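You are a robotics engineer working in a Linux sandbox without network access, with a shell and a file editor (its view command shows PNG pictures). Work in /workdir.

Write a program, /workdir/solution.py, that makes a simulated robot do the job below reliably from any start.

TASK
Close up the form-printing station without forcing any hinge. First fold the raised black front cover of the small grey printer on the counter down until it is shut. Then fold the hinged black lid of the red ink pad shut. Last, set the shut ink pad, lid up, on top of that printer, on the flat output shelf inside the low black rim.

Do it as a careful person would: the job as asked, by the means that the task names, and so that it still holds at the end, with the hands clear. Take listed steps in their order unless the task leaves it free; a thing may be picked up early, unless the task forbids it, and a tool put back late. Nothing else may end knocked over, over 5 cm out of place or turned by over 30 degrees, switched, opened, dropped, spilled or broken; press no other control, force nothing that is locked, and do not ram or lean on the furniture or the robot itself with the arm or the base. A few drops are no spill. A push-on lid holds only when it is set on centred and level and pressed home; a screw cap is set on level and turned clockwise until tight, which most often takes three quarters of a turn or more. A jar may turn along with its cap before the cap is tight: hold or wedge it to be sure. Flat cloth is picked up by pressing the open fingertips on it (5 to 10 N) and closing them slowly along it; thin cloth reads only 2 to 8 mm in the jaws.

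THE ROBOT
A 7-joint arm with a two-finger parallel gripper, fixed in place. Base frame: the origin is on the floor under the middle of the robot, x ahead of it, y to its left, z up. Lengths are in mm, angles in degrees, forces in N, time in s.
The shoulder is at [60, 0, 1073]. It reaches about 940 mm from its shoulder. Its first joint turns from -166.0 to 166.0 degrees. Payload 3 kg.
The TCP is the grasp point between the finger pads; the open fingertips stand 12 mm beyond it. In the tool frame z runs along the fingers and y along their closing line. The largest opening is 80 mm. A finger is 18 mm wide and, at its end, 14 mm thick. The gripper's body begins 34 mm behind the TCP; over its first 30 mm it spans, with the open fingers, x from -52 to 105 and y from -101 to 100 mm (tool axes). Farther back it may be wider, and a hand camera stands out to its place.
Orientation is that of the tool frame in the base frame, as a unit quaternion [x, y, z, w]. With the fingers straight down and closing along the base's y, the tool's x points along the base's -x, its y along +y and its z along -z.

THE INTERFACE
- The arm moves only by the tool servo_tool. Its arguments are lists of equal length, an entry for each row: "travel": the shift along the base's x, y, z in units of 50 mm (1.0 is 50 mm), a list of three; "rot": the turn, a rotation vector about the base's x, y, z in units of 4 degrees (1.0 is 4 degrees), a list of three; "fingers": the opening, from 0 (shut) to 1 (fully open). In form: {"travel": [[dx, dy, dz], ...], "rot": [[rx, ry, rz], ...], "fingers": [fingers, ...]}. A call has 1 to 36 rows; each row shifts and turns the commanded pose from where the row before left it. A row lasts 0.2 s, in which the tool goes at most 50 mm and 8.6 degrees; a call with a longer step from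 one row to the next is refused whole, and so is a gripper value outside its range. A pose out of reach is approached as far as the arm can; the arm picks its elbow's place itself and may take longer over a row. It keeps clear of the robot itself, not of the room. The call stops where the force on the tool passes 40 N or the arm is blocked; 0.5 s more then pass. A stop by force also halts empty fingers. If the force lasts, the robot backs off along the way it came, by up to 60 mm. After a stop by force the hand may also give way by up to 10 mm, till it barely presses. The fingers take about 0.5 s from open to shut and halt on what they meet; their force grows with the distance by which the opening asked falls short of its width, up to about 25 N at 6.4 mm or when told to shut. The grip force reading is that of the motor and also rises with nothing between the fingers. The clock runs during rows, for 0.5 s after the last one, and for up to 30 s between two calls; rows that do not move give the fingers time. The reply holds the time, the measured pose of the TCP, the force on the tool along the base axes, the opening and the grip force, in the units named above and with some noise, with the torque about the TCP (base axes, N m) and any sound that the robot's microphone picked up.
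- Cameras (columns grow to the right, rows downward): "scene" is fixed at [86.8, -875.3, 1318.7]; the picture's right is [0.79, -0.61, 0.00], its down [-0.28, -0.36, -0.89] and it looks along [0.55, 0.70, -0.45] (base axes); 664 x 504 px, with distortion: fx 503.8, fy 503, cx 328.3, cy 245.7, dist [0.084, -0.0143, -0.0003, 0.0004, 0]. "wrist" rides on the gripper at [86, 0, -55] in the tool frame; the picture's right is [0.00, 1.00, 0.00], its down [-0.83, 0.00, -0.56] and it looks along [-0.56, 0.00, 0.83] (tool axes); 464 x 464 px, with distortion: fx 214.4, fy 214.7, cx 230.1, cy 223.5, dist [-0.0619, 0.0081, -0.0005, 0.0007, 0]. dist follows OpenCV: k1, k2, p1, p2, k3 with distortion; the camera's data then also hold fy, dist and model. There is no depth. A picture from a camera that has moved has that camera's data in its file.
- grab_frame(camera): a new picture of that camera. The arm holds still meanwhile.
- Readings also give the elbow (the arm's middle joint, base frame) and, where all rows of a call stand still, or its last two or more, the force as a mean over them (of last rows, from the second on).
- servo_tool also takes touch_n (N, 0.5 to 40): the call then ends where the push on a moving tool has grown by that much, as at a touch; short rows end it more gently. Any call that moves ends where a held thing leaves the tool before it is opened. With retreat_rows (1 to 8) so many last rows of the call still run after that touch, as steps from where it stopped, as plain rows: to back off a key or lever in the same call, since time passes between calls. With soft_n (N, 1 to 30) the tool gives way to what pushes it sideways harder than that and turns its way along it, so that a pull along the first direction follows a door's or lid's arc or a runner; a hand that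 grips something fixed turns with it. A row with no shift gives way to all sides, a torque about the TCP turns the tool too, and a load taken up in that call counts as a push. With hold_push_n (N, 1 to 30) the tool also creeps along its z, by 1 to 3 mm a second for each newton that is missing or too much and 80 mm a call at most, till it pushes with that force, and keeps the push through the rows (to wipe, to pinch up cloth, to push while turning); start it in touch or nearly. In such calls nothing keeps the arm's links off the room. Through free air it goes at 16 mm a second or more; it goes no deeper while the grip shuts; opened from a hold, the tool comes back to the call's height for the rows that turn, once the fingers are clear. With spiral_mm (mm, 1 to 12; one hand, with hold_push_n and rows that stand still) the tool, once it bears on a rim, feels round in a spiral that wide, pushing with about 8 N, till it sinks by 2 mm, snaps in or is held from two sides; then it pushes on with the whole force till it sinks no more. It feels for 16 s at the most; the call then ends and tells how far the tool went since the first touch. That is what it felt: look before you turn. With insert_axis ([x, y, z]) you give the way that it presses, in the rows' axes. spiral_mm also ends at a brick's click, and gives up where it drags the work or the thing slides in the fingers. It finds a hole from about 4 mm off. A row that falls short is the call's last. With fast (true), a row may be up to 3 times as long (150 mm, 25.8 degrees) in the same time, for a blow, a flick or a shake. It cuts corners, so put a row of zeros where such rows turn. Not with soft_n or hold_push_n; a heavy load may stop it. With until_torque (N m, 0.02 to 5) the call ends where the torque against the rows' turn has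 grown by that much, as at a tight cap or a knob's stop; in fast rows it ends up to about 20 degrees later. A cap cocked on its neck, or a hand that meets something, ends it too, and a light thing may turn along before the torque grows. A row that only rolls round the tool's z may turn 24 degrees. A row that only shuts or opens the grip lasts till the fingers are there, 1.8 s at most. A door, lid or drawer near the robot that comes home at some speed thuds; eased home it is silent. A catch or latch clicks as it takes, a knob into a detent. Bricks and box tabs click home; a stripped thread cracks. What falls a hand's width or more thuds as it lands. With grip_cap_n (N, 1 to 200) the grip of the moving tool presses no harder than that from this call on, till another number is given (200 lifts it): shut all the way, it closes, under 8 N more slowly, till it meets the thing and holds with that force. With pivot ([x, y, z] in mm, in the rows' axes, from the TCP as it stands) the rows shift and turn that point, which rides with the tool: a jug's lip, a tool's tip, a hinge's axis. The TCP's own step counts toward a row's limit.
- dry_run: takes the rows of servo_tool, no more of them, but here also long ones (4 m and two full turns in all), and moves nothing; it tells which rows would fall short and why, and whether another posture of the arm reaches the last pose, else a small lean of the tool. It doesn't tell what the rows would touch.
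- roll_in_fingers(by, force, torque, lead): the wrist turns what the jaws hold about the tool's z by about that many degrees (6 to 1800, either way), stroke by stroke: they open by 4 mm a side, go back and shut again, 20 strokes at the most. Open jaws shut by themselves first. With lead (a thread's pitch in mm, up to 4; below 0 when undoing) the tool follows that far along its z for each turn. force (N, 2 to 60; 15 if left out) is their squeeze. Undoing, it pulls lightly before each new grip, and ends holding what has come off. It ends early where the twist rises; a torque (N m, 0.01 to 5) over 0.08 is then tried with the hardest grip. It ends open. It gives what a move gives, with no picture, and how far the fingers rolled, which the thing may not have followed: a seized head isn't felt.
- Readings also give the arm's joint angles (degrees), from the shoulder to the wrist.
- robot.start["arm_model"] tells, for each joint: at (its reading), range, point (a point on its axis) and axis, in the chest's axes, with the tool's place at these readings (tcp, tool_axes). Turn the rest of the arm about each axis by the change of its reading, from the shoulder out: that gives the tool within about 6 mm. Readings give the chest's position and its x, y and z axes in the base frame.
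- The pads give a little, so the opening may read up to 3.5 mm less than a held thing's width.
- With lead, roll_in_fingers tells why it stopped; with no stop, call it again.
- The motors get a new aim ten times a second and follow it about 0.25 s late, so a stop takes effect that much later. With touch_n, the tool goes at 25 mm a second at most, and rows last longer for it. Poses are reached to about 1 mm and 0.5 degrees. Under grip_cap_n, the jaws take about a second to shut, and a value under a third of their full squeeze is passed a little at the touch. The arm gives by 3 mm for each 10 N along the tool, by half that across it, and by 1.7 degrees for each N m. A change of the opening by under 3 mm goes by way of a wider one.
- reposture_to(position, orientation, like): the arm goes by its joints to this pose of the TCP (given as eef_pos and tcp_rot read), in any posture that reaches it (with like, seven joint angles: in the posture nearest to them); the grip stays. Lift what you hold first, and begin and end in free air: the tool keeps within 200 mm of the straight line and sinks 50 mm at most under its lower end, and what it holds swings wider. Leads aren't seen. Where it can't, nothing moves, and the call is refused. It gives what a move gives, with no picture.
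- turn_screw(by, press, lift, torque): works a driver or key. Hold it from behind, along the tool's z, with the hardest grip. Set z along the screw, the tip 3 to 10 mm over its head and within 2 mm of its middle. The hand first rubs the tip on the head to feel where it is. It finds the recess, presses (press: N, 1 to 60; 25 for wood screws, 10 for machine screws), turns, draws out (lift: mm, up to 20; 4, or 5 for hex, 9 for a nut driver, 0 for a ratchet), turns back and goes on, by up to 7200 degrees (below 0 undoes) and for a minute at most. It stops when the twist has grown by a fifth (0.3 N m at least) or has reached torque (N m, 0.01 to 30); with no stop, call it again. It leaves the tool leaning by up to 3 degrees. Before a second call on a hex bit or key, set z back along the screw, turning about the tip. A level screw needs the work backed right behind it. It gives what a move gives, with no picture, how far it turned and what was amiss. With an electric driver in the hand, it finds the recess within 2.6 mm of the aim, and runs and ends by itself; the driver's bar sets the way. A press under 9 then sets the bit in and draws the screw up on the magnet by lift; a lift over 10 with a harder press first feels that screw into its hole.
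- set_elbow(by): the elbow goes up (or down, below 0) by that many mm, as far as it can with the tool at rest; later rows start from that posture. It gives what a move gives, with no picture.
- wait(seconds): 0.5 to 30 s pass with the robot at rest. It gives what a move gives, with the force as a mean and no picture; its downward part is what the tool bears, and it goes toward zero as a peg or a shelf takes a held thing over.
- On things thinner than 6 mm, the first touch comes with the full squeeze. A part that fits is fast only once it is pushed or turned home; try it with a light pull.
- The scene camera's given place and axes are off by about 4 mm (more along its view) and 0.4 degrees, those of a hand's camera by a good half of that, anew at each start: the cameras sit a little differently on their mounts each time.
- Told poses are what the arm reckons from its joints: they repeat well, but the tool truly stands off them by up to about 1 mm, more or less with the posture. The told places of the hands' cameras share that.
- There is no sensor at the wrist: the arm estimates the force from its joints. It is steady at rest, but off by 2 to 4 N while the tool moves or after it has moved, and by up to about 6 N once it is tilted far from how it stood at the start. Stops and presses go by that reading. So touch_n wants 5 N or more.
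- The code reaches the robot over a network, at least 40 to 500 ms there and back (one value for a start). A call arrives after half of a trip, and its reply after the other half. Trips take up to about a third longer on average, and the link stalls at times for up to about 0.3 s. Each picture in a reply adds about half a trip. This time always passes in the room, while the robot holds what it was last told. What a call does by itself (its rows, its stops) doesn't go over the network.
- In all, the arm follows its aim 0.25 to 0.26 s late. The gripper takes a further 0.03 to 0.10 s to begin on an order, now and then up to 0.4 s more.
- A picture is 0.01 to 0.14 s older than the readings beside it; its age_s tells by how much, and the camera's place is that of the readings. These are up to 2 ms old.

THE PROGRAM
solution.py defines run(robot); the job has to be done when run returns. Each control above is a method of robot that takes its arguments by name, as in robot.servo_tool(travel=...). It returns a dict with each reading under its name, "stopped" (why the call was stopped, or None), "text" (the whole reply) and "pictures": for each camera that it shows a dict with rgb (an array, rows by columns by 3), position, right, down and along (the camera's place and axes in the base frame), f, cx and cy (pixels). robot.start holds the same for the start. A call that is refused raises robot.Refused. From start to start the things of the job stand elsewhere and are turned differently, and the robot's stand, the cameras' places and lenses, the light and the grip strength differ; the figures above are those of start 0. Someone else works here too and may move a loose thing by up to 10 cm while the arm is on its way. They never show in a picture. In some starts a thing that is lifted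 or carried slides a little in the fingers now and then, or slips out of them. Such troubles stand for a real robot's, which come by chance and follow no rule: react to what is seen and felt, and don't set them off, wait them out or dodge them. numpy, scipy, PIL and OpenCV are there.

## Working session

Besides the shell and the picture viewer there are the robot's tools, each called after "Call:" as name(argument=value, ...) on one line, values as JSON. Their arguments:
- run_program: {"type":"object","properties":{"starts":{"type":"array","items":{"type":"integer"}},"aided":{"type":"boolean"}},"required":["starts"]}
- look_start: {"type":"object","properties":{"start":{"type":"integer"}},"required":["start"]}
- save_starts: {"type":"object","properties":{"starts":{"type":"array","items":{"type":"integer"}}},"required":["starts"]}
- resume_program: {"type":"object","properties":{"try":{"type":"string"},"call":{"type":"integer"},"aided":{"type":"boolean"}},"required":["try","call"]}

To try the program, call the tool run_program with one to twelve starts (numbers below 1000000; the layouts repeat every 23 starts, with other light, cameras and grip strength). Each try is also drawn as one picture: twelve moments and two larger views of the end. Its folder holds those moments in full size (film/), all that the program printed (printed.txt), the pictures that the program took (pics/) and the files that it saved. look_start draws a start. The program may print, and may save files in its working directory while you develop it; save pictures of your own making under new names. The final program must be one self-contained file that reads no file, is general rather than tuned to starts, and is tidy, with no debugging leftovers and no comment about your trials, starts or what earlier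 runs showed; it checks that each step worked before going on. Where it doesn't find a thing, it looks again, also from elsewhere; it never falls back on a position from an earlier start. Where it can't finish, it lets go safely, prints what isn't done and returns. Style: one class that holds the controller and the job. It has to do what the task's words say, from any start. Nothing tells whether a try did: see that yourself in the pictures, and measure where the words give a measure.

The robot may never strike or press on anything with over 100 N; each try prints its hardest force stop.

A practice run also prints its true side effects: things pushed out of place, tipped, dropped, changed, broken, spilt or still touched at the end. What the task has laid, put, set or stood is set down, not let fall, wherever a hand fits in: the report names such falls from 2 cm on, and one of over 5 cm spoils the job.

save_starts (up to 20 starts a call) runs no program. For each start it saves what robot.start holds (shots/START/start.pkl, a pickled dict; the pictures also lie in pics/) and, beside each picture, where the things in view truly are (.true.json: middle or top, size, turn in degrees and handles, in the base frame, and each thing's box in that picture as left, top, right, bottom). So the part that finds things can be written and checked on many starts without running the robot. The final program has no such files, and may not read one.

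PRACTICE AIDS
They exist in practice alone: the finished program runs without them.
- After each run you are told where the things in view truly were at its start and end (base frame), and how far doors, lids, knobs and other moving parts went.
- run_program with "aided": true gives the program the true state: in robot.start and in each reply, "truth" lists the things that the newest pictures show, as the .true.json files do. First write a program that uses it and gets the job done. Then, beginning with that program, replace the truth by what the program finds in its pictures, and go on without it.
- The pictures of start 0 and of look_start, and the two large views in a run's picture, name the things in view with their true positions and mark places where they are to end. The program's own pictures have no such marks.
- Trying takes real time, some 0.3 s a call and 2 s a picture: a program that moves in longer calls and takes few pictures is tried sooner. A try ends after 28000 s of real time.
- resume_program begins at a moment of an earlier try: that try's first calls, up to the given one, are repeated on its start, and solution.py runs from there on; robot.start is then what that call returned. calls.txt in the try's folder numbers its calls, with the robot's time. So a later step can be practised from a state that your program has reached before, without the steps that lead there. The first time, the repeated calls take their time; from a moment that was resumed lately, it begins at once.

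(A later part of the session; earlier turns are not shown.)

Call:
run_program(starts=[414,415,416,417,418,419,420,421,422,423,424,425])

```text
start 414: the program ran to its end; ended at 176 s after 53 calls; force stops 0; side effects: none; picture: runs/043_start414/film.png
truly, at the start (base frame, mm): printer cover middle [652.0, -411.0, 937.0], turned to 80.0 degrees (shut 0.0, open 135.0); ink pad lid middle [479.0, -521.0, 802.0], turned to 105.1 degrees (shut 0.0, open 178.0); ink pad middle [480.0, -469.0, 766.0], turned 179.0 degrees; printer output shelf top [785.0, -276.0, 931.0], turned -135.0 degrees; copy key middle [658.0, 219.0, 986.0], slid to -0.0 (shut 0.0, open 2.0); printer power switch middle [510.0, -319.0, 789.0], turned to -12.0 degrees (shut -12.0, open 12.0)
truly, at the end (base frame, mm): printer cover middle [672.0, -391.0, 871.0], turned to -0.0 degrees (shut 0.0, open 135.0); ink pad lid middle [778.0, -282.0, 945.0], turned to -0.0 degrees (shut 0.0, open 178.0); ink pad middle [778.0, -282.0, 937.0], turned -45.0 degrees; printer output shelf top [785.0, -276.0, 931.0], turned -135.0 degrees; form printer middle [724.0, -355.0, 857.0], turned -135.0 degrees; print key middle [926.0, -389.0, 932.0], slid to -0.0 (shut 0.0, open 2.0); form printer plug middle [1032.0, -374.0, 1060.0], turned -135.0 degrees; paper guide middle [578.0, -376.0, 813.0], slid to 0.0 (shut 0.0, open 34.0); printer power switch middle [510.0, -319.0, 789.0], turned to -12.0 degrees (shut -12.0, open 12.0); form printer cord middle [1011.0, -358.0, 859.0]; wad of forms middle [570.0, -659.0, 1014.0], turned -135.0 degrees; top sheet of the pile middle [575.0, -665.0, 1030.0], its own corners [[591.0, -490.0, 1005.0], [401.0, -669.0, 1056.0],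 [559.0, -839.0, 1058.0], [752.0, -658.0, 1027.0]], 100% lying open; wad of forms middle [582.0, -672.0, 999.0], turned -135.0 degrees
truly, parts that move: printer cover turns from 0 (shut) to 135 (open) degrees: 80 at the start, -0 to 80 on the way, -0 at the end; ink pad lid turns from 0 (shut) to 178 (open) degrees: 105.1 at the start, -0 to 105.1 on the way, -0 at the end; copy key slides from 0 (shut) to 2 (open) mm: -0 at the start, -0 to -0 on the way, -0 at the end; printer power switch turns from -12 (shut) to 12 (open) degrees: -12 at the start, -12 to -12 on the way, -12 at the end; paper guide slides from 0 (shut) to 34 (open) mm: 0 at the start, 0 to 0 on the way, 0 at the end; print key slides from 0 (shut) to 2 (open) mm: -0 at the start, -0 to -0 on the way, -0 at the end
Done: the cover and the ink pad are shut, and the pad lies on the output shelf.

start 415: the program ran to its end; ended at 133 s after 40 calls; force stops 0; side effects: none; picture: runs/043_start415/film.png
truly, at the start (base frame, mm): printer cover middle [802.0, 320.0, 937.0], turned to 80.0 degrees (shut 0.0, open 135.0); ink pad lid middle [742.0, 157.0, 802.0], turned to 105.1 degrees (shut 0.0, open 178.0); ink pad middle [691.0, 148.0, 766.0], turned -80.0 degrees; printer output shelf top [800.0, 510.0, 931.0], turned -90.0 degrees; fish skin crisp middle [619.0, -22.0, 784.0], turned -144.0 degrees
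truly, at the end (base frame, mm): printer cover middle [802.0, 348.0, 871.0], turned to -0.0 degrees (shut 0.0, open 135.0); ink pad lid middle [752.0, 502.0, 945.0], turned to -0.0 degrees (shut 0.0, open 178.0); ink pad middle [752.0, 502.0, 937.0], turned 0.0 degrees; printer output shelf top [800.0, 510.0, 931.0], turned -90.0 degrees; form printer middle [813.0, 411.0, 857.0], turned -90.0 degrees; paper guide middle [724.0, 293.0, 813.0], slid to 0.0 (shut 0.0, open 34.0); printer power switch middle [636.0, 285.0, 789.0], turned to -12.0 degrees (shut -12.0, open 12.0); print key middle [980.0, 530.0, 932.0], slid to -0.0 (shut 0.0, open 2.0); form printer plug middle [1044.0, 615.0, 1060.0], turned -90.0 degrees
truly, parts that move: printer cover turns from 0 (shut) to 135 (open) degrees: 80 at the start, -0 to 80 on the way, -0 at the end; ink pad lid turns from 0 (shut) to 178 (open) degrees: 105.1 at the start, -0 to 105.1 on the way, -0 at the end; paper guide slides from 0 (shut) to 34 (open) mm: 0 at the start, 0 to 0 on the way, 0 at the end; print key slides from 0 (shut) to 2 (open) mm: -0 at the start, -0 to -0 on the way, -0 at the end; printer power switch turns from -12 (shut) to 12 (open) degrees: -12 at the start, -12 to -12 on the way, -12 at the end; copier lid turns from 0 (shut) to 80 (open) degrees: -0 at the start, -0 to -0 on the way, -0 at the end
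Done: the cover and the ink pad are shut, and the pad lies on the output shelf.

start 416: the program ran to its end; ended at 200 s after 69 calls; force stops 0; side effects: none; picture: runs/043_start416/film.png
truly, at the start (base frame, mm): printer cover middle [320.0, -802.0, 937.0], turned to 80.0 degrees (shut 0.0, open 135.0); ink pad lid middle [125.0, -733.0, 802.0], turned to 105.1 degrees (shut 0.0, open 178.0); ink pad middle [173.0, -713.0, 766.0], turned 113.0 degrees; printer output shelf top [510.0, -800.0, 931.0], turned 180.0 degrees
truly, at the end (base frame, mm): printer cover middle [348.0, -802.0, 871.0], turned to -0.0 degrees (shut 0.0, open 135.0); ink pad lid middle [502.0, -752.0, 945.0], turned to -0.0 degrees (shut 0.0, open 178.0); ink pad middle [502.0, -752.0, 937.0], turned -90.0 degrees; printer output shelf top [510.0, -800.0, 931.0], turned 180.0 degrees; form printer middle [411.0, -813.0, 857.0], turned 180.0 degrees; paper guide middle [292.0, -724.0, 813.0], slid to -0.0 (shut 0.0, open 34.0); printer power switch middle [285.0, -636.0, 789.0], turned to -12.0 degrees (shut -12.0, open 12.0); print key middle [530.0, -980.0, 932.0], slid to -0.0 (shut 0.0, open 2.0); form printer plug middle [615.0, -1044.0, 1060.0], turned 180.0 degrees
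truly, parts that move: printer cover turns from 0 (shut) to 135 (open) degrees: 80 at the start, -0 to 80 on the way, -0 at the end; ink pad lid turns from 0 (shut) to 178 (open) degrees: 105.1 at the start, -0 to 105.1 on the way, -0 at the end; paper guide slides from 0 (shut) to 34 (open) mm: 0 at the start, 0 to 0 on the way, -0 at the end; printer power switch turns from -12 (shut) to 12 (open) degrees: -12 at the start, -12 to -12 on the way, -12 at the end; print key slides from 0 (shut) to 2 (open) mm: -0 at the start, -0 to -0 on the way, -0 at the end; copier lid turns from 0 (shut) to 80 (open) degrees: -0 at the start, -0 to -0 on the way, -0 at the end; copy key slides from 0 (shut) to 2 (open) mm: -0 at the start, -0 to -0 on the way, -0 at the end
Done: the cover and the ink pad are shut, and the pad lies on the output shelf.

start 417: the program ran to its end; ended at 188 s after 52 calls; force stops 0; side effects: none; picture: runs/043_start417/film.png
truly, at the start (base frame, mm): printer cover middle [340.0, 722.0, 937.0], turned to 80.0 degrees (shut 0.0, open 135.0); ink pad lid middle [357.0, 505.0, 802.0], turned to 105.1 degrees (shut 0.0, open 178.0); ink pad middle [400.0, 533.0, 766.0], turned 123.0 degrees; printer output shelf top [205.0, 856.0, 931.0], turned -45.0 degrees
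truly, at the end (base frame, mm): printer cover middle [320.0, 743.0, 871.0], turned to -0.0 degrees (shut 0.0, open 135.0); ink pad lid middle [194.0, 833.0, 945.0], turned to -0.0 degrees (shut 0.0, open 178.0); ink pad middle [194.0, 833.0, 937.0], turned 45.0 degrees; printer output shelf top [205.0, 856.0, 931.0], turned -45.0 degrees; form printer middle [284.0, 795.0, 857.0], turned -45.0 degrees; paper guide middle [305.0, 648.0, 813.0], slid to 0.0 (shut 0.0, open 34.0); printer power switch middle [248.0, 581.0, 789.0], turned to -12.0 degrees (shut -12.0, open 12.0); print key middle [318.0, 997.0, 932.0], slid to -0.0 (shut 0.0, open 2.0); form printer plug middle [303.0, 1103.0, 1060.0], turned -45.0 degrees
truly, parts that move: printer cover turns from 0 (shut) to 135 (open) degrees: 80 at the start, -0 to 80 on the way, -0 at the end; ink pad lid turns from 0 (shut) to 178 (open) degrees: 105.1 at the start, -0 to 105.1 on the way, -0 at the end; paper guide slides from 0 (shut) to 34 (open) mm: 0 at the start, 0 to 0 on the way, 0 at the end; print key slides from 0 (shut) to 2 (open) mm: -0 at the start, -0 to -0 on the way, -0 at the end; printer power switch turns from -12 (shut) to 12 (open) degrees: -12 at the start, -12 to -12 on the way, -12 at the end; copy key slides from 0 (shut) to 2 (open) mm: -0 at the start, -0 to -0 on the way, -0 at the end
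Done: the cover and the ink pad are shut, and the pad lies on the output shelf.

start 418: the program ran to its end; ended at 204 s after 62 calls; force stops 0; side effects: none; picture: runs/043_start418/film.png
truly, at the start (base frame, mm): printer cover middle [482.0, 652.0, 937.0], turned to 80.0 degrees (shut 0.0, open 135.0); ink pad lid middle [560.0, 453.0, 802.0], turned to 105.1 degrees (shut 0.0, open 178.0); ink pad middle [512.0, 471.0, 766.0], turned -111.0 degrees; printer output shelf top [346.0, 785.0, 931.0], turned -45.0 degrees; copy key middle [-148.0, 658.0, 986.0], slid to -0.0 (shut 0.0, open 2.0)
truly, at the end (base frame, mm): printer cover middle [462.0, 672.0, 871.0], turned to -0.0 degrees (shut 0.0, open 135.0); ink pad lid middle [353.0, 778.0, 945.0], turned to -0.0 degrees (shut 0.0, open 178.0); ink pad middle [353.0, 778.0, 937.0], turned 44.0 degrees; printer output shelf top [346.0, 785.0, 931.0], turned -45.0 degrees; form printer middle [426.0, 724.0, 857.0], turned -45.0 degrees; paper guide middle [447.0, 577.0, 813.0], slid to 0.0 (shut 0.0, open 34.0); printer power switch middle [390.0, 510.0, 789.0], turned to -12.0 degrees (shut -12.0, open 12.0); print key middle [460.0, 926.0, 932.0], slid to -0.0 (shut 0.0, open 2.0); form printer plug middle [445.0, 1032.0, 1060.0], turned -45.0 degrees
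truly, parts that move: printer cover turns from 0 (shut) to 135 (open) degrees: 80 at the start, -0 to 80 on the way, -0 at the end; ink pad lid turns from 0 (shut) to 178 (open) degrees: 105.1 at the start, -0 to 105.1 on the way, -0 at the end; copy key slides from 0 (shut) to 2 (open) mm: -0 at the start, -0 to -0 on the way, -0 at the end; paper guide slides from 0 (shut) to 34 (open) mm: 0 at the start, 0 to 0 on the way, 0 at the end; printer power switch turns from -12 (shut) to 12 (open) degrees: -12 at the start, -12 to -12 on the way, -12 at the end; print key slides from 0 (shut) to 2 (open) mm: -0 at the start, -0 to -0 on the way, -0 at the end
Done: the cover and the ink pad are shut, and the pad lies on the output shelf.

start 419: the program ran to its end; ended at 164 s after 45 calls; force stops 0; side effects: none; picture: runs/043_start419/film.png
truly, at the start (base frame, mm): printer cover middle [793.0, -270.0, 937.0], turned to 80.0 degrees (shut 0.0, open 135.0); ink pad lid middle [548.0, -263.0, 802.0], turned to 105.1 degrees (shut 0.0, open 178.0); ink pad middle [581.0, -303.0, 766.0], turned 39.0 degrees; printer output shelf top [926.0, -134.0, 931.0], turned -135.0 degrees; fish skin crisp middle [422.0, -382.0, 784.0], turned 171.0 degrees; fish skin crisp middle [457.0, -398.0, 793.0], turned 117.0 degrees; fish skin crisp middle [433.0, -382.0, 781.0], turned 178.0 degrees; fish skin crisp middle [499.0, -385.0, 798.0], turned 162.0 degrees; fish skin crisp middle [448.0, -412.0, 784.0], turned 133.0 degrees; fish skin crisp middle [458.0, -449.0, 799.0], turned 121.0 degrees; fish skin crisp middle [484.0, -419.0, 797.0], turned 167.0 degrees; fish skin crisp middle [476.0, -379.0, 781.0], turned 174.0 degrees; fish skin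 crisp middle [486.0, -403.0, 789.0], turned 143.0 degrees; wrapped sweet middle [372.0, -470.0, 788.0], turned -177.0 degrees; fish skin crisp middle [492.0, -436.0, 803.0], turned 162.0 degrees; fish skin crisp middle [470.0, -422.0, 789.0], turned 127.0 degrees
truly, at the end (base frame, mm): printer cover middle [813.0, -250.0, 871.0], turned to -0.0 degrees (shut 0.0, open 135.0); ink pad lid middle [904.0, -124.0, 945.0], turned to -0.0 degrees (shut 0.0, open 178.0); ink pad middle [904.0, -124.0, 937.0], turned -45.0 degrees; printer output shelf top [926.0, -134.0, 931.0], turned -135.0 degrees; form printer middle [865.0, -214.0, 857.0], turned -135.0 degrees; paper guide middle [719.0, -235.0, 813.0], slid to 0.0 (shut 0.0, open 34.0); printer power switch middle [651.0, -177.0, 789.0], turned to -12.0 degrees (shut -12.0, open 12.0); print key middle [1068.0, -247.0, 932.0], slid to -0.0 (shut 0.0, open 2.0); form printer plug middle [1173.0, -233.0, 1060.0], turned -135.0 degrees
truly, parts that move: printer cover turns from 0 (shut) to 135 (open) degrees: 80 at the start, -0 to 80 on the way, -0 at the end; ink pad lid turns from 0 (shut) to 178 (open) degrees: 105.1 at the start, -0 to 105.1 on the way, -0 at the end; paper guide slides from 0 (shut) to 34 (open) mm: 0 at the start, 0 to 0 on the way, 0 at the end; print key slides from 0 (shut) to 2 (open) mm: -0 at the start, -0 to -0 on the way, -0 at the end; printer power switch turns from -12 (shut) to 12 (open) degrees: -12 at the start, -12 to -12 on the way, -12 at the end; shredder switch turns from -12 (shut) to 12 (open) degrees: -12 at the start, -12 to -12 on the way, -12 at the end
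Done: the cover and the ink pad are shut, and the pad lies on the output shelf.

start 420: the program ran to its end; ended at 174 s after 55 calls; force stops 0; side effects: none; picture: runs/043_start420/film.png
truly, at the start (base frame, mm): printer cover middle [752.0, 270.0, 937.0], turned to 80.0 degrees (shut 0.0, open 135.0); ink pad lid middle [625.0, 19.0, 802.0], turned to 105.1 degrees (shut 0.0, open 178.0); ink pad middle [628.0, 71.0, 766.0], turned 177.0 degrees; printer output shelf top [750.0, 460.0, 931.0], turned -90.0 degrees; printer power switch middle [586.0, 235.0, 789.0], turned to -12.0 degrees (shut -12.0, open 12.0); paper guide middle [674.0, 242.0, 813.0], slid to 0.0 (shut 0.0, open 34.0)
truly, at the end (base frame, mm): printer cover middle [752.0, 298.0, 871.0], turned to -0.0 degrees (shut 0.0, open 135.0); ink pad lid middle [750.0, 451.0, 945.0], turned to -0.0 degrees (shut 0.0, open 178.0); ink pad middle [750.0, 451.0, 937.0], turned 0.0 degrees; printer output shelf top [750.0, 460.0, 931.0], turned -90.0 degrees; form printer middle [763.0, 361.0, 857.0], turned -90.0 degrees; paper guide middle [674.0, 243.0, 813.0], slid to 0.0 (shut 0.0, open 34.0); printer power switch middle [586.0, 235.0, 789.0], turned to -12.0 degrees (shut -12.0, open 12.0); print key middle [930.0, 480.0, 932.0], slid to -0.0 (shut 0.0, open 2.0); form printer plug middle [994.0, 565.0, 1060.0], turned -90.0 degrees
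truly, parts that move: printer cover turns from 0 (shut) to 135 (open) degrees: 80 at the start, -0 to 80 on the way, -0 at the end; ink pad lid turns from 0 (shut) to 178 (open) degrees: 105.1 at the start, -0 to 105.1 on the way, -0 at the end; printer power switch turns from -12 (shut) to 12 (open) degrees: -12 at the start, -12 to -12 on the way, -12 at the end; paper guide slides from 0 (shut) to 34 (open) mm: 0 at the start, 0 to 0 on the way, 0 at the end; print key slides from 0 (shut) to 2 (open) mm: -0 at the start, -0 to -0 on the way, -0 at the end
Done: the cover and the ink pad are shut, and the pad lies on the output shelf.

start 421: the program ran to its end; ended at 197 s after 64 calls; force stops 0; side effects: none; picture: runs/043_start421/film.png
truly, at the start (base frame, mm): printer cover middle [411.0, 652.0, 937.0], turned to 80.0 degrees (shut 0.0, open 135.0); ink pad lid middle [530.0, 463.0, 802.0], turned to 105.1 degrees (shut 0.0, open 178.0); ink pad middle [479.0, 473.0, 766.0], turned -101.0 degrees; printer output shelf top [275.0, 785.0, 931.0], turned -45.0 degrees; printer power switch middle [319.0, 510.0, 789.0], turned to -12.0 degrees (shut -12.0, open 12.0); paper guide middle [376.0, 578.0, 813.0], slid to 0.0 (shut 0.0, open 34.0); fish skin crisp middle [527.0, 357.0, 798.0], turned -108.0 degrees; top sheet of the pile middle [665.0, 575.0, 1030.0], its own corners [[490.0, 591.0, 1005.0], [669.0, 401.0, 1056.0], [839.0, 559.0, 1058.0], [658.0, 752.0, 1027.0]], 100% lying open; wad of forms middle [659.0, 570.0, 1014.0], turned -45.0 degrees
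truly, at the end (base frame, mm): printer cover middle [391.0, 672.0, 871.0], turned to -0.0 degrees (shut 0.0, open 135.0); ink pad lid middle [280.0, 779.0, 945.0], turned to -0.0 degrees (shut 0.0, open 178.0); ink pad middle [280.0, 779.0, 937.0], turned 45.0 degrees; printer output shelf top [275.0, 785.0, 931.0], turned -45.0 degrees; form printer middle [355.0, 724.0, 857.0], turned -45.0 degrees; paper guide middle [376.0, 578.0, 813.0], slid to 0.0 (shut 0.0, open 34.0); printer power switch middle [319.0, 510.0, 789.0], turned to -12.0 degrees (shut -12.0, open 12.0); print key middle [389.0, 926.0, 932.0], slid to -0.0 (shut 0.0, open 2.0); copy key middle [-219.0, 658.0, 986.0], slid to -0.0 (shut 0.0, open 2.0); form printer plug middle [374.0, 1032.0, 1060.0], turned -45.0 degrees
truly, parts that move: printer cover turns from 0 (shut) to 135 (open) degrees: 80 at the start, -0 to 80 on the way, -0 at the end; ink pad lid turns from 0 (shut) to 178 (open) degrees: 105.1 at the start, -0 to 105.1 on the way, -0 at the end; printer power switch turns from -12 (shut) to 12 (open) degrees: -12 at the start, -12 to -12 on the way, -12 at the end; paper guide slides from 0 (shut) to 34 (open) mm: 0 at the start, 0 to 0 on the way, 0 at the end; print key slides from 0 (shut) to 2 (open) mm: -0 at the start, -0 to -0 on the way, -0 at the end; copy key slides from 0 (shut) to 2 (open) mm: -0 at the start, -0 to -0 on the way, -0 at the end
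Done: the cover and the ink pad are shut, and the pad lies on the output shelf.

start 422: the program ran to its end; ended at 187 s after 63 calls; force stops 0; side effects: none; picture: runs/043_start422/film.png
truly, at the start (base frame, mm): printer cover middle [270.0, -752.0, 937.0], turned to 80.0 degrees (shut 0.0, open 135.0); ink pad lid middle [143.0, -673.0, 802.0], turned to 105.1 degrees (shut 0.0, open 178.0); ink pad middle [92.0, -674.0, 766.0], turned -89.0 degrees; printer output shelf top [460.0, -750.0, 931.0], turned 180.0 degrees
truly, at the end (base frame, mm): printer cover middle [298.0, -752.0, 871.0], turned to -0.0 degrees (shut 0.0, open 135.0); ink pad lid middle [451.0, -750.0, 945.0], turned to -0.0 degrees (shut 0.0, open 178.0); ink pad middle [451.0, -750.0, 937.0], turned -90.0 degrees; printer output shelf top [460.0, -750.0, 931.0], turned 180.0 degrees; form printer middle [361.0, -763.0, 857.0], turned 180.0 degrees; paper guide middle [242.0, -674.0, 813.0], slid to 0.0 (shut 0.0, open 34.0); printer power switch middle [235.0, -586.0, 789.0], turned to -12.0 degrees (shut -12.0, open 12.0); print key middle [480.0, -930.0, 932.0], slid to -0.0 (shut 0.0, open 2.0); copy key middle [720.0, -310.0, 986.0], slid to -0.0 (shut 0.0, open 2.0); form printer plug middle [565.0, -994.0, 1060.0], turned 180.0 degrees
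truly, parts that move: printer cover turns from 0 (shut) to 135 (open) degrees: 80 at the start, -0 to 80 on the way, -0 at the end; ink pad lid turns from 0 (shut) to 178 (open) degrees: 105.1 at the start, -0 to 105.1 on the way, -0 at the end; paper guide slides from 0 (shut) to 34 (open) mm: 0 at the start, 0 to 0 on the way, 0 at the end; printer power switch turns from -12 (shut) to 12 (open) degrees: -12 at the start, -12 to -12 on the way, -12 at the end; print key slides from 0 (shut) to 2 (open) mm: -0 at the start, -0 to -0 on the way, -0 at the end; copy key slides from 0 (shut) to 2 (open) mm: -0 at the start, -0 to -0 on the way, -0 at the end
Done: the cover and the ink pad are shut, and the pad lies on the output shelf.

start 423: the program ran to its end; ended at 415 s after 165 calls; force stops 0; side effects: none; picture: runs/043_start423/film.png
truly, at the start (base frame, mm): printer cover middle [340.0, 722.0, 937.0], turned to 80.0 degrees (shut 0.0, open 135.0); ink pad lid middle [341.0, 550.0, 802.0], turned to 105.1 degrees (shut 0.0, open 178.0); ink pad middle [390.0, 533.0, 766.0], turned 71.0 degrees; printer output shelf top [205.0, 856.0, 931.0], turned -45.0 degrees; copy key middle [-290.0, 728.0, 986.0], slid to -0.0 (shut 0.0, open 2.0)
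truly, at the end (base frame, mm): printer cover middle [320.0, 743.0, 871.0], turned to -0.0 degrees (shut 0.0, open 135.0); ink pad lid middle [383.0, 517.0, 774.0], turned to -0.0 degrees (shut 0.0, open 178.0); ink pad middle [383.0, 517.0, 766.0], turned 147.0 degrees; printer output shelf top [205.0, 856.0, 931.0], turned -45.0 degrees; printer power switch middle [248.0, 581.0, 789.0], turned to -12.0 degrees (shut -12.0, open 12.0); paper guide middle [305.0, 648.0, 813.0], slid to 0.0 (shut 0.0, open 34.0); fish skin crisp middle [467.0, 461.0, 797.0], turned -110.0 degrees; fish skin crisp middle [456.0, 428.0, 798.0], turned -108.0 degrees; fish skin crisp middle [468.0, 441.0, 790.0], turned -117.0 degrees; fish skin crisp middle [490.0, 468.0, 792.0], turned -104.0 degrees; fish skin crisp middle [450.0, 406.0, 781.0], turned -96.0 degrees; fish skin crisp middle [489.0, 440.0, 802.0], turned -127.0 degrees; fish skin crisp middle [484.0, 469.0, 779.0], turned -134.0 degrees; fish skin crisp middle [473.0, 416.0, 789.0], turned -127.0 degrees; fish skin crisp middle [456.0, 402.0, 774.0], turned -124.0 degrees; fish skin crisp middle [481.0, 436.0, 774.0], turned -121.0 degrees
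truly, parts that move: printer cover turns from 0 (shut) to 135 (open) degrees: 80 at the start, -0 to 80 on the way, -0 at the end; ink pad lid turns from 0 (shut) to 178 (open) degrees: 105.1 at the start, -0 to 106.1 on the way, -0 at the end; copy key slides from 0 (shut) to 2 (open) mm: -0 at the start, -0 to -0 on the way, -0 at the end; paper guide slides from 0 (shut) to 34 (open) mm: 0 at the start, 0 to 0 on the way, 0 at the end; printer power switch turns from -12 (shut) to 12 (open) degrees: -12 at the start, -12 to -12 on the way, -12 at the end; print key slides from 0 (shut) to 2 (open) mm: -0 at the start, -0 to -0 on the way, -0 at the end
Stopped: the ink pad wouldn't be brought inside the rim. Not done: set the ink pad on the shelf.

start 424: the program ran to its end; ended at 198 s after 60 calls; force stops 0; side effects: none; picture: runs/043_start424/film.png
truly, at the start (base frame, mm): printer cover middle [752.0, 170.0, 937.0], turned to 80.0 degrees (shut 0.0, open 135.0); ink pad lid middle [648.0, 54.0, 802.0], turned to 105.1 degrees (shut 0.0, open 178.0); ink pad middle [662.0, 4.0, 766.0], turned 16.0 degrees; printer output shelf top [750.0, 360.0, 931.0], turned -90.0 degrees; fish skin crisp middle [569.0, -172.0, 784.0], turned -144.0 degrees; fish skin crisp middle [605.0, -159.0, 793.0], turned 162.0 degrees; fish skin crisp middle [577.0, -164.0, 781.0], turned -137.0 degrees; fish skin crisp middle [625.0, -120.0, 798.0], turned -153.0 degrees; fish skin crisp middle [608.0, -174.0, 784.0], turned 178.0 degrees; fish skin crisp middle [641.0, -194.0, 799.0], turned 166.0 degrees; wrapped sweet middle [595.0, -269.0, 788.0], turned -132.0 degrees; fish skin crisp middle [639.0, -154.0, 797.0], turned -148.0 degrees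; fish skin crisp middle [605.0, -131.0, 781.0], turned -141.0 degrees; fish skin crisp middle [656.0, -161.0, 803.0], turned -153.0 degrees; fish skin crisp middle [631.0, -166.0, 789.0], turned 172.0 degrees; fish skin crisp middle [628.0, -141.0, 789.0], turned -172.0 degrees
truly, at the end (base frame, mm): printer cover middle [752.0, 198.0, 871.0], turned to -0.0 degrees (shut 0.0, open 135.0); ink pad lid middle [728.0, 351.0, 945.0], turned to -0.0 degrees (shut 0.0, open 178.0); ink pad middle [728.0, 351.0, 937.0], turned 0.0 degrees; printer output shelf top [750.0, 360.0, 931.0], turned -90.0 degrees; form printer middle [763.0, 261.0, 857.0], turned -90.0 degrees; print key middle [930.0, 380.0, 932.0], slid to -0.0 (shut 0.0, open 2.0); form printer plug middle [994.0, 465.0, 1060.0], turned -90.0 degrees; paper guide middle [674.0, 143.0, 813.0], slid to 0.0 (shut 0.0, open 34.0); printer power switch middle [586.0, 135.0, 789.0], turned to -12.0 degrees (shut -12.0, open 12.0); form printer cord middle [969.0, 462.0, 859.0]; wad of forms middle [869.0, -63.0, 1014.0], turned -90.0 degrees; top sheet of the pile middle [877.0, -64.0, 1030.0], its own corners [[765.0, 71.0, 1005.0], [757.0, -190.0, 1056.0], [988.0, -198.0, 1058.0], [997.0, 66.0, 1027.0]], 100% lying open; wad of forms middle [886.0, -63.0, 999.0], turned -90.0 degrees
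truly, parts that move: printer cover turns from 0 (shut) to 135 (open) degrees: 80 at the start, -0 to 80 on the way, -0 at the end; ink pad lid turns from 0 (shut) to 178 (open) degrees: 105.1 at the start, -0 to 105.1 on the way, -0 at the end; copy key slides from 0 (shut) to 2 (open) mm: -0 at the start, -0 to -0 on the way, -0 at the end; paper guide slides from 0 (shut) to 34 (open) mm: 0 at the start, 0 to 0 on the way, 0 at the end; printer power switch turns from -12 (shut) to 12 (open) degrees: -12 at the start, -12 to -12 on the way, -12 at the end; print key slides from 0 (shut) to 2 (open) mm: -0 at the start, -0 to -0 on the way, -0 at the end
Done: the cover and the ink pad are shut, and the pad lies on the output shelf.

start 425: the program ran to its end; ended at 183 s after 58 calls; force stops 0; side effects: none; picture: runs/043_start425/film.png
truly, at the start (base frame, mm): printer cover middle [340.0, 722.0, 937.0], turned to 80.0 degrees (shut 0.0, open 135.0); ink pad lid middle [340.0, 516.0, 802.0], turned to 105.1 degrees (shut 0.0, open 178.0); ink pad middle [384.0, 543.0, 766.0], turned 122.0 degrees; printer output shelf top [205.0, 856.0, 931.0], turned -45.0 degrees; copy key middle [-290.0, 728.0, 986.0], slid to -0.0 (shut 0.0, open 2.0)
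truly, at the end (base frame, mm): printer cover middle [320.0, 743.0, 871.0], turned to -0.0 degrees (shut 0.0, open 135.0); ink pad lid middle [178.0, 814.0, 945.0], turned to -0.0 degrees (shut 0.0, open 178.0); ink pad middle [178.0, 814.0, 937.0], turned 45.0 degrees; printer output shelf top [205.0, 856.0, 931.0], turned -45.0 degrees; form printer middle [284.0, 795.0, 857.0], turned -45.0 degrees; paper guide middle [305.0, 648.0, 813.0], slid to 0.0 (shut 0.0, open 34.0); printer power switch middle [248.0, 581.0, 789.0], turned to -12.0 degrees (shut -12.0, open 12.0); print key middle [318.0, 997.0, 932.0], slid to -0.0 (shut 0.0, open 2.0); copy key middle [-290.0, 728.0, 986.0], slid to -0.0 (shut 0.0, open 2.0); form printer plug middle [303.0, 1103.0, 1060.0], turned -45.0 degrees; copier lid middle [-209.0, 1035.0, 1005.0], turned to -0.0 degrees (shut 0.0, open 80.0); form printer cord middle [287.0, 1082.0, 859.0]
truly, parts that move: printer cover turns from 0 (shut) to 135 (open) degrees: 80 at the start, -0 to 80 on the way, -0 at the end; ink pad lid turns from 0 (shut) to 178 (open) degrees: 105.1 at the start, -0 to 105.1 on the way, -0 at the end; copy key slides from 0 (shut) to 2 (open) mm: -0 at the start, -0 to -0 on the way, -0 at the end; paper guide slides from 0 (shut) to 34 (open) mm: 0 at the start, 0 to 0 on the way, 0 at the end; printer power switch turns from -12 (shut) to 12 (open) degrees: -12 at the start, -12 to -12 on the way, -12 at the end; print key slides from 0 (shut) to 2 (open) mm: -0 at the start, -0 to -0 on the way, -0 at the end; copier lid turns from 0 (shut) to 80 (open) degrees: -0 at the start, -0 to -0 on the way, -0 at the end
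Done: the cover and the ink pad are shut, and the pad lies on the output shelf.
```

View /workdir/runs/043_start423/film.png

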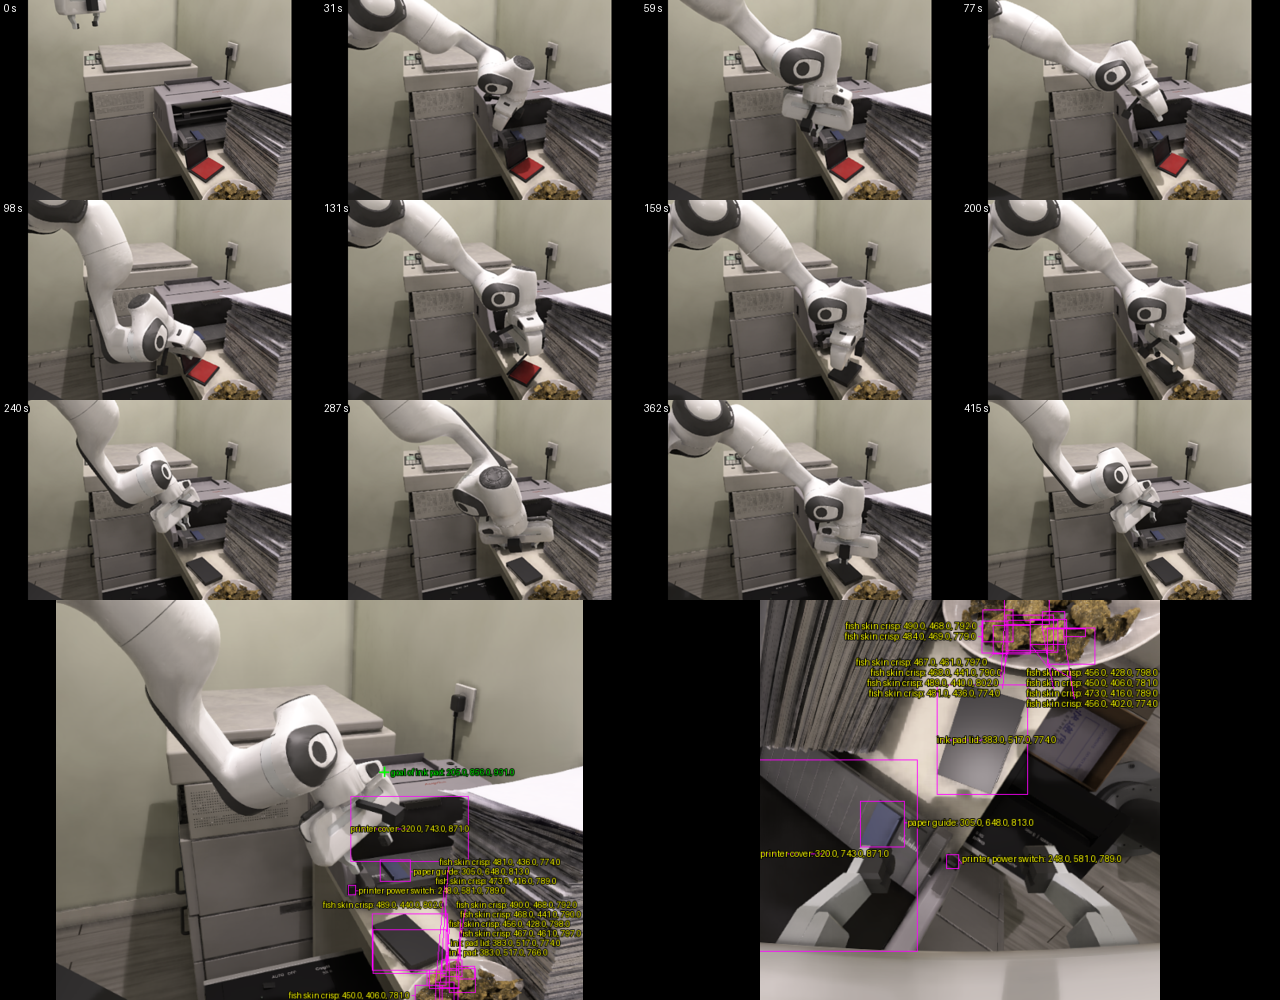

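```bash
cd /workdir && cat runs/043_start423/calls.txt | cut -c1-170 | head -170; ls runs/043_start423/pics | wc -l; cat dbg.py; cat pv.py; cat mont.py
```

```text
1 9.2 s servo_tool
2 12.4 s servo_tool
3 12.5 s grab_frame
4 21.0 s servo_tool
5 23.2 s servo_tool
6 30.8 s servo_tool
7 34.7 s servo_tool
8 36.3 s servo_tool
9 41.3 s servo_tool
10 41.4 s grab_frame
11 47.9 s servo_tool
12 48.0 s grab_frame
13 52.4 s reposture_to
14 58.8 s set_elbow
15 65.3 s servo_tool
16 65.4 s grab_frame
17 67.6 s servo_tool
18 67.7 s grab_frame
19 69.2 s servo_tool
20 71.6 s servo_tool
21 71.7 s grab_frame
22 76.7 s servo_tool
23 76.8 s grab_frame
24 84.6 s set_elbow
25 86.7 s servo_tool
26 89.2 s servo_tool
27 89.3 s grab_frame
28 92.0 s servo_tool
29 93.6 s servo_tool
30 96.8 s servo_tool
31 98.3 s servo_tool
32 99.7 s servo_tool
33 102.6 s servo_tool
34 102.6 s grab_frame
35 108.2 s servo_tool
36 108.3 s grab_frame
37 110.5 s reposture_to
38 116.9 s set_elbow
39 118.4 s servo_tool
40 123.7 s servo_tool
41 123.8 s grab_frame
42 126.2 s servo_tool
43 126.2 s grab_frame
44 130.8 s servo_tool
45 135.0 s servo_tool
46 138.9 s servo_tool
47 140.6 s servo_tool
48 145.3 s servo_tool
49 145.4 s grab_frame
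50 147.7 s set_elbow
51 158.6 s servo_tool
52 158.7 s grab_frame
53 160.7 s servo_tool
54 163.2 s servo_tool
55 164.4 s servo_tool
56 165.7 s servo_tool
57 169.8 s servo_tool
58 169.9 s grab_frame
59 171.4 s set_elbow
60 173.6 s servo_tool
61 177.3 s servo_tool
62 177.4 s grab_frame
63 179.4 s servo_tool
64 181.8 s servo_tool
65 187.8 s servo_tool
66 189.2 s servo_tool
67 193.4 s servo_tool
68 193.5 s grab_frame
69 195.1 s set_elbow
70 199.8 s servo_tool
71 199.8 s grab_frame
72 201.8 s servo_tool
73 204.1 s servo_tool
74 205.3 s servo_tool
75 206.6 s servo_tool
76 211.1 s servo_tool
77 211.1 s grab_frame
78 212.8 s set_elbow
79 219.6 s servo_tool
80 219.6 s grab_frame
81 221.6 s servo_tool
82 223.5 s servo_tool
83 224.5 s servo_tool
84 225.9 s servo_tool
85 230.4 s servo_tool
86 230.4 s grab_frame
87 232.6 s set_elbow
88 239.9 s servo_tool
89 244.7 s servo_tool
90 249.3 s servo_tool
91 249.3 s grab_frame
92 251.3 s servo_tool
93 253.8 s servo_tool
94 254.8 s servo_tool
95 256.2 s servo_tool
96 258.8 s servo_tool
97 258.9 s grab_frame
98 261.1 s set_elbow
99 270.8 s servo_tool
100 270.9 s grab_frame
101 272.8 s servo_tool
102 274.8 s servo_tool
103 275.8 s servo_tool
104 277.2 s servo_tool
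105 280.8 s servo_tool
106 280.9 s grab_frame
107 282.4 s set_elbow
108 287.1 s servo_tool
109 292.3 s servo_tool
110 292.4 s grab_frame
111 294.3 s servo_tool
112 296.2 s servo_tool
113 297.2 s servo_tool
114 298.6 s servo_tool
115 303.0 s servo_tool
116 303.1 s grab_frame
117 305.2 s set_elbow
118 311.9 s servo_tool
119 316.6 s servo_tool
120 321.2 s servo_tool
121 321.3 s grab_frame
122 323.3 s servo_tool
123 325.8 s servo_tool
124 326.7 s servo_tool
125 328.1 s servo_tool
126 330.8 s servo_tool
127 330.8 s grab_frame
128 332.7 s set_elbow
129 341.5 s servo_tool
130 341.7 s grab_frame
131 343.7 s servo_tool
132 346.1 s servo_tool
133 347.1 s servo_tool
134 348.4 s servo_tool
135 351.1 s servo_tool
136 351.1 s grab_frame
137 353.1 s set_elbow
138 361.7 s servo_tool
139 361.8 s grab_frame
140 363.8 s servo_tool
141 365.9 s servo_tool
142 366.9 s servo_tool
143 368.3 s servo_tool
144 370.9 s servo_tool
145 371.0 s grab_frame
146 372.9 s set_elbow
147 381.7 s servo_tool
148 381.8 s grab_frame
149 383.7 s servo_tool
150 386.1 s servo_tool
151 387.1 s servo_tool
152 388.5 s servo_tool
153 391.1 s servo_tool
154 391.1 s grab_frame
155 393.0 s set_elbow
156 397.3 s servo_tool
157 402.3 s servo_tool
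158 402.4 s grab_frame
159 404.3 s servo_tool
160 406.7 s servo_tool
161 407.7 s servo_tool
162 409.1 s servo_tool
163 413.5 s servo_tool
164 413.6 s grab_frame
165 415.2 s set_elbow
78


# ---- development wrapper
import pickle as _pk, time as _tm
np.set_printoptions(precision=1, suppress=True, linewidth=220, legacy='1.25')
import builtins as _b
_log=open('log.txt','w')
def _p(*a): _b.print(*a,file=_log,flush=True)
class Dbg(StationCloser):
    def __init__(s, robot):
        super().__init__(robot); s.T = {}; s.views = []; s.upd(robot.start); s.lastpad=None
    def upd(s, r):
        for t in r.get('truth') or []: s.T[t['name']] = t
    def tp(s):
        p = s.T.get('ink pad')
        if not p: return ''
        yaw = np.degrees(np.arctan2(s.axes[1, 0], s.axes[0, 0]))
        return f"TRUE pad {s.axes.T@(np.array(p['centre'])-s.origin)} yaw {(p['yaw']-yaw+180)%360-180:.0f} tilt {p['tilt']} lid {s.T.get('ink pad lid',{}).get('now')} cov {s.T.get('printer cover',{}).get('now')}"
    def follow(s, path, rest=1, **k):
        r = super().follow(path, rest, **k); s.upd(s.reading); d = s.reading
        _p(f"  t{d['time']} n{len(path)} {k or ''} at {s.pose()[0]} err {s.pose()[0]-path[-1][0]} F {s.axes.T@d['contact_force']} gap {d['finger_gap']} q {np.round(d['joint angles']).astype(int)} {s.tp()} {'HEARD '+str(d['heard']) if d.get('heard') else ''} {'STOP '+r[:90] if r else ''}")
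        return r
    def raise_elbow(s):
        q=s.joints();super().raise_elbow()
        if abs(q[2])>35:_p('elbow',q,s.joints(),s.reading['text'][:200])
    def snap(s):
        g = s.robot.grab_frame(camera='wrist'); s.upd(g); p = g['pictures']['wrist']
        s.views.append(dict(picture=p, reading={k: v for k, v in s.reading.items() if k not in ('pictures', 'truth')}, origin=s.origin, axes=s.axes, truth=dict(s.T), pad=s.pad, held=s.holding(), tag=s.tag))
        return s.view(p)
    tag=''
    def set_frame(s, origin, yaw):
        super().set_frame(origin, yaw)
        c = s.T.get('printer cover'); sh = s.T.get('printer output shelf')
        _p('frame', s.origin, round(np.degrees(np.arctan2(s.axes[1, 0], s.axes[0, 0])),2), 'mount', s.mount[0], ('TRUE pivot', s.axes.T@(np.array(c['pivot'])-s.origin), sh and sh['yaw']) if c else '')
    def spot_printer(s,*a):
        r=super().spot_printer(*a);_p('spot_printer',r);return r
    def spot_pad(s, *a):
        r = super().spot_pad(*a); _p('spot_pad', r, s.tp()); s.views[-1]['tag']='spot'; s.views[-1]['fit']=r; s.views[-1]['around']=a[1]; return r
    def pad_stayed(s, tol):
        s.keep=None
        r = super().pad_stayed(tol); _p('stayed', bool(r), s.keep, s.tp()); s.views[-1]['tag']='stay'; s.views[-1]['fit']=s.keep; return r
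    def fit_pad(s,*a,**k):
        s.keep=super().fit_pad(*a,**k);return s.keep
    def first_workable(s, o, gap):
        t=_tm.process_time(); r = super().first_workable(o, gap)
        if not r or 'room' in r or 'worth' in r: _p('plan', r and {k: v for k, v in r.items() if k not in ('poses', 'way')}, round(_tm.process_time()-t,1),'s')
        return r
    def plan_grasp(s, p, *a):
        t=_tm.process_time(); r = super().plan_grasp(p, *a)
        _p('grasp', a, r and (r['position'], r['rotation'][:,2], r['rotation'][:,0], r['release'][0], r['release'][1][:,0], round(float(r['room']),1), len(r['carry'])), round(_tm.process_time()-t,1),'s'); return r
    def straighten_wrist(s):
        q=s.joints();super().straighten_wrist()
        if q[5]<0 or abs(q[4])>115:_p('wrist',q,s.joints(),s.pose()[0],s.reading['time'],s.reading['stopped'],s.reading['text'][-200:].replace('\n',' ') if 0 else '')
    def fold(s, flap, plan, *a):
        r = super().fold(flap, plan, *a); _p('fold', r, 'shut pose', plan['poses'][-1][0]); return r
def run(robot):
    j = Dbg(robot); _pk.dump(robot.start, open('start.pkl', 'wb'))
    try: j.work()
    finally: _pk.dump(j.views, open('views.pkl', 'wb'))
from lib import *
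import sol,types,sys,glob,itertools,time,os
from sol import UP
np.set_printoptions(legacy='1.25')
def views(run):
    s=run.split('start')[1];f=f'runs/{run}/start.pkl'
    d=pickle.load(open(f if os.path.exists(f) else f'shots/{s}/start.pkl','rb'))
    J=sol.StationCloser(types.SimpleNamespace(start=d));J.calibrate_camera();seen=[]
    for k,v in enumerate(pickle.load(open(f'runs/{run}/views.pkl','rb'))):
        J.reading=v['reading'];J.origin,J.axes=np.zeros(3),np.eye(3);J.set_frame(v['origin'],np.degrees(np.arctan2(v['axes'][1,0],v['axes'][0,0])))
        T=v['truth'];p=T.get('ink pad');tp=None;J.cover_angle=T.get('printer cover',{}).get('now',80)
        if p:
            f=J.axes.T@(np.array(p['centre'])-J.origin);f[2]-=6
            tp=dict(foot=f,yaw=p['yaw']-np.degrees(np.arctan2(J.axes[1,0],J.axes[0,0])),angle=max(0,round(T['ink pad lid']['now'],1)))
        key=np.r_[J.pose()[0],J.pose()[1].ravel()*100,tp['foot'] if tp else [0]*3,tp['angle'] if tp else 0]
        if any(abs(key-q).max()<4 for q in seen):continue
        seen.append(key)
        yield k,J,J.view(v['picture']),tp,v
def draw(J,view,pads,sc=1.5,crop=None):
    im=cv2.resize(view['rgb'],None,fx=sc,fy=sc,interpolation=cv2.INTER_CUBIC);im=(255*(im/255.)**.7).astype(np.uint8)
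    for pad,col in pads:
        if not pad: continue
        B=J.pad_boxes(pad);O=[J.edges(view,B,(),True)[0].reshape(-1,3)]
        for u,w in (J.project(view,np.concatenate(O))+.5)*sc-.5: cv2.circle(im,(int(round(u)),int(round(w))),1,col,-1)
    if crop:
        u,w=(J.project(view,pads[0][0]['foot']+20*UP)*sc).astype(int).clip(0,int(464*sc));im=np.pad(im,((crop,crop),(crop,crop),(0,0)))[w:w+2*crop,u:u+2*crop].copy()
    return im
def err(f,tp):
    if not f:return 'None'
    return f"{(f['foot']-tp['foot'])[:2]} yaw {(f['yaw']-tp['yaw']+(180 if tp['angle'] else 90))%(360 if tp['angle'] else 180)-(180 if tp['angle'] else 90):.1f} ang {f['angle']:.0f}/{tp['angle']:.0f} share {f['share']:.2f}"
if __name__=='__main__':
  for run in sys.argv[1:]:
    for k,J,view,tp,v in views(run):
        if not tp or not J.visible(view,tp['foot'][None])[0]:continue
        if np.linalg.norm(view['place']-tp['foot'])>440:continue
        print(run,k,v['tag'],'cam',view['place']-tp['foot'],'| spot',err(J.spot_pad(view,sol.FREE_COUNTER if tp['foot'][2]<900 else sol.PRINTER_TOP),tp),'| fit',err(J.fit_pad(view,tp,8,True),tp))
import glob,sys
from PIL import Image, ImageDraw
d,a,b=sys.argv[1],int(sys.argv[2]),int(sys.argv[3])
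fs=sorted(glob.glob(f'runs/{d}/pics/*wrist.png'))[a:b]
n=len(fs);S=348
W=Image.new('RGB',(4*S,(n+3)//4*S))
for i,f in enumerate(fs):
    im=Image.open(f).convert('RGB').resize((S,S)); ImageDraw.Draw(im).text((4,4),f.split('/')[-1],fill=(255,255,0))
    W.paste(im,(i%4*S,i//4*S))
W.save(sys.argv[4])
```

```bash
cd /workdir && ls runs/043_start423 runs/043_start423/pics | head -100; python3 mont.py 043_start423 12 32 m423.png; cat runs/043_start423/pics/$(ls runs/043_start423/pics | grep json | tail -1)
```

```text
runs/043_start423:
calls.txt
film
film.png
pics
printed.txt
solution.py

runs/043_start423/pics:
000_scene.json
000_scene.png
000_wrist.json
000_wrist.png
004_wrist.json
004_wrist.png
015_wrist.json
015_wrist.png
018_wrist.json
018_wrist.png
024_wrist.json
024_wrist.png
026_wrist.json
026_wrist.png
030_wrist.json
030_wrist.png
033_wrist.json
033_wrist.png
038_wrist.json
038_wrist.png
047_wrist.json
047_wrist.png
050_wrist.json
050_wrist.png
057_wrist.json
057_wrist.png
059_wrist.json
059_wrist.png
067_wrist.json
067_wrist.png
072_wrist.json
072_wrist.png
079_wrist.json
079_wrist.png
083_wrist.json
083_wrist.png
091_wrist.json
091_wrist.png
095_wrist.json
095_wrist.png
102_wrist.json
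102_wrist.png
105_wrist.json
105_wrist.png
112_wrist.json
112_wrist.png
118_wrist.json
118_wrist.png
125_wrist.json
125_wrist.png
129_wrist.json
129_wrist.png
135_wrist.json
135_wrist.png
140_wrist.json
140_wrist.png
147_wrist.json
147_wrist.png
153_wrist.json
153_wrist.png
159_wrist.json
159_wrist.png
163_wrist.json
163_wrist.png
169_wrist.json
169_wrist.png
173_wrist.json
173_wrist.png
179_wrist.json
179_wrist.png
183_wrist.json
183_wrist.png
189_wrist.json
189_wrist.png
194_wrist.json
194_wrist.png
200_wrist.json
200_wrist.png
{"position": [351.2, 496.5, 998.7], "right": [-0.2398, -0.9444, -0.2248], "down": [-0.9667, 0.2109, 0.1448], "along": [-0.0894, 0.252, -0.9636], "f": 214.4, "cx": 230.1, "cy": 223.5, "fy": 214.7, "dist": [-0.0619, 0.0081, -0.0005, 0.0007, 0], "model": "radial", "age_s": 0.03}
```

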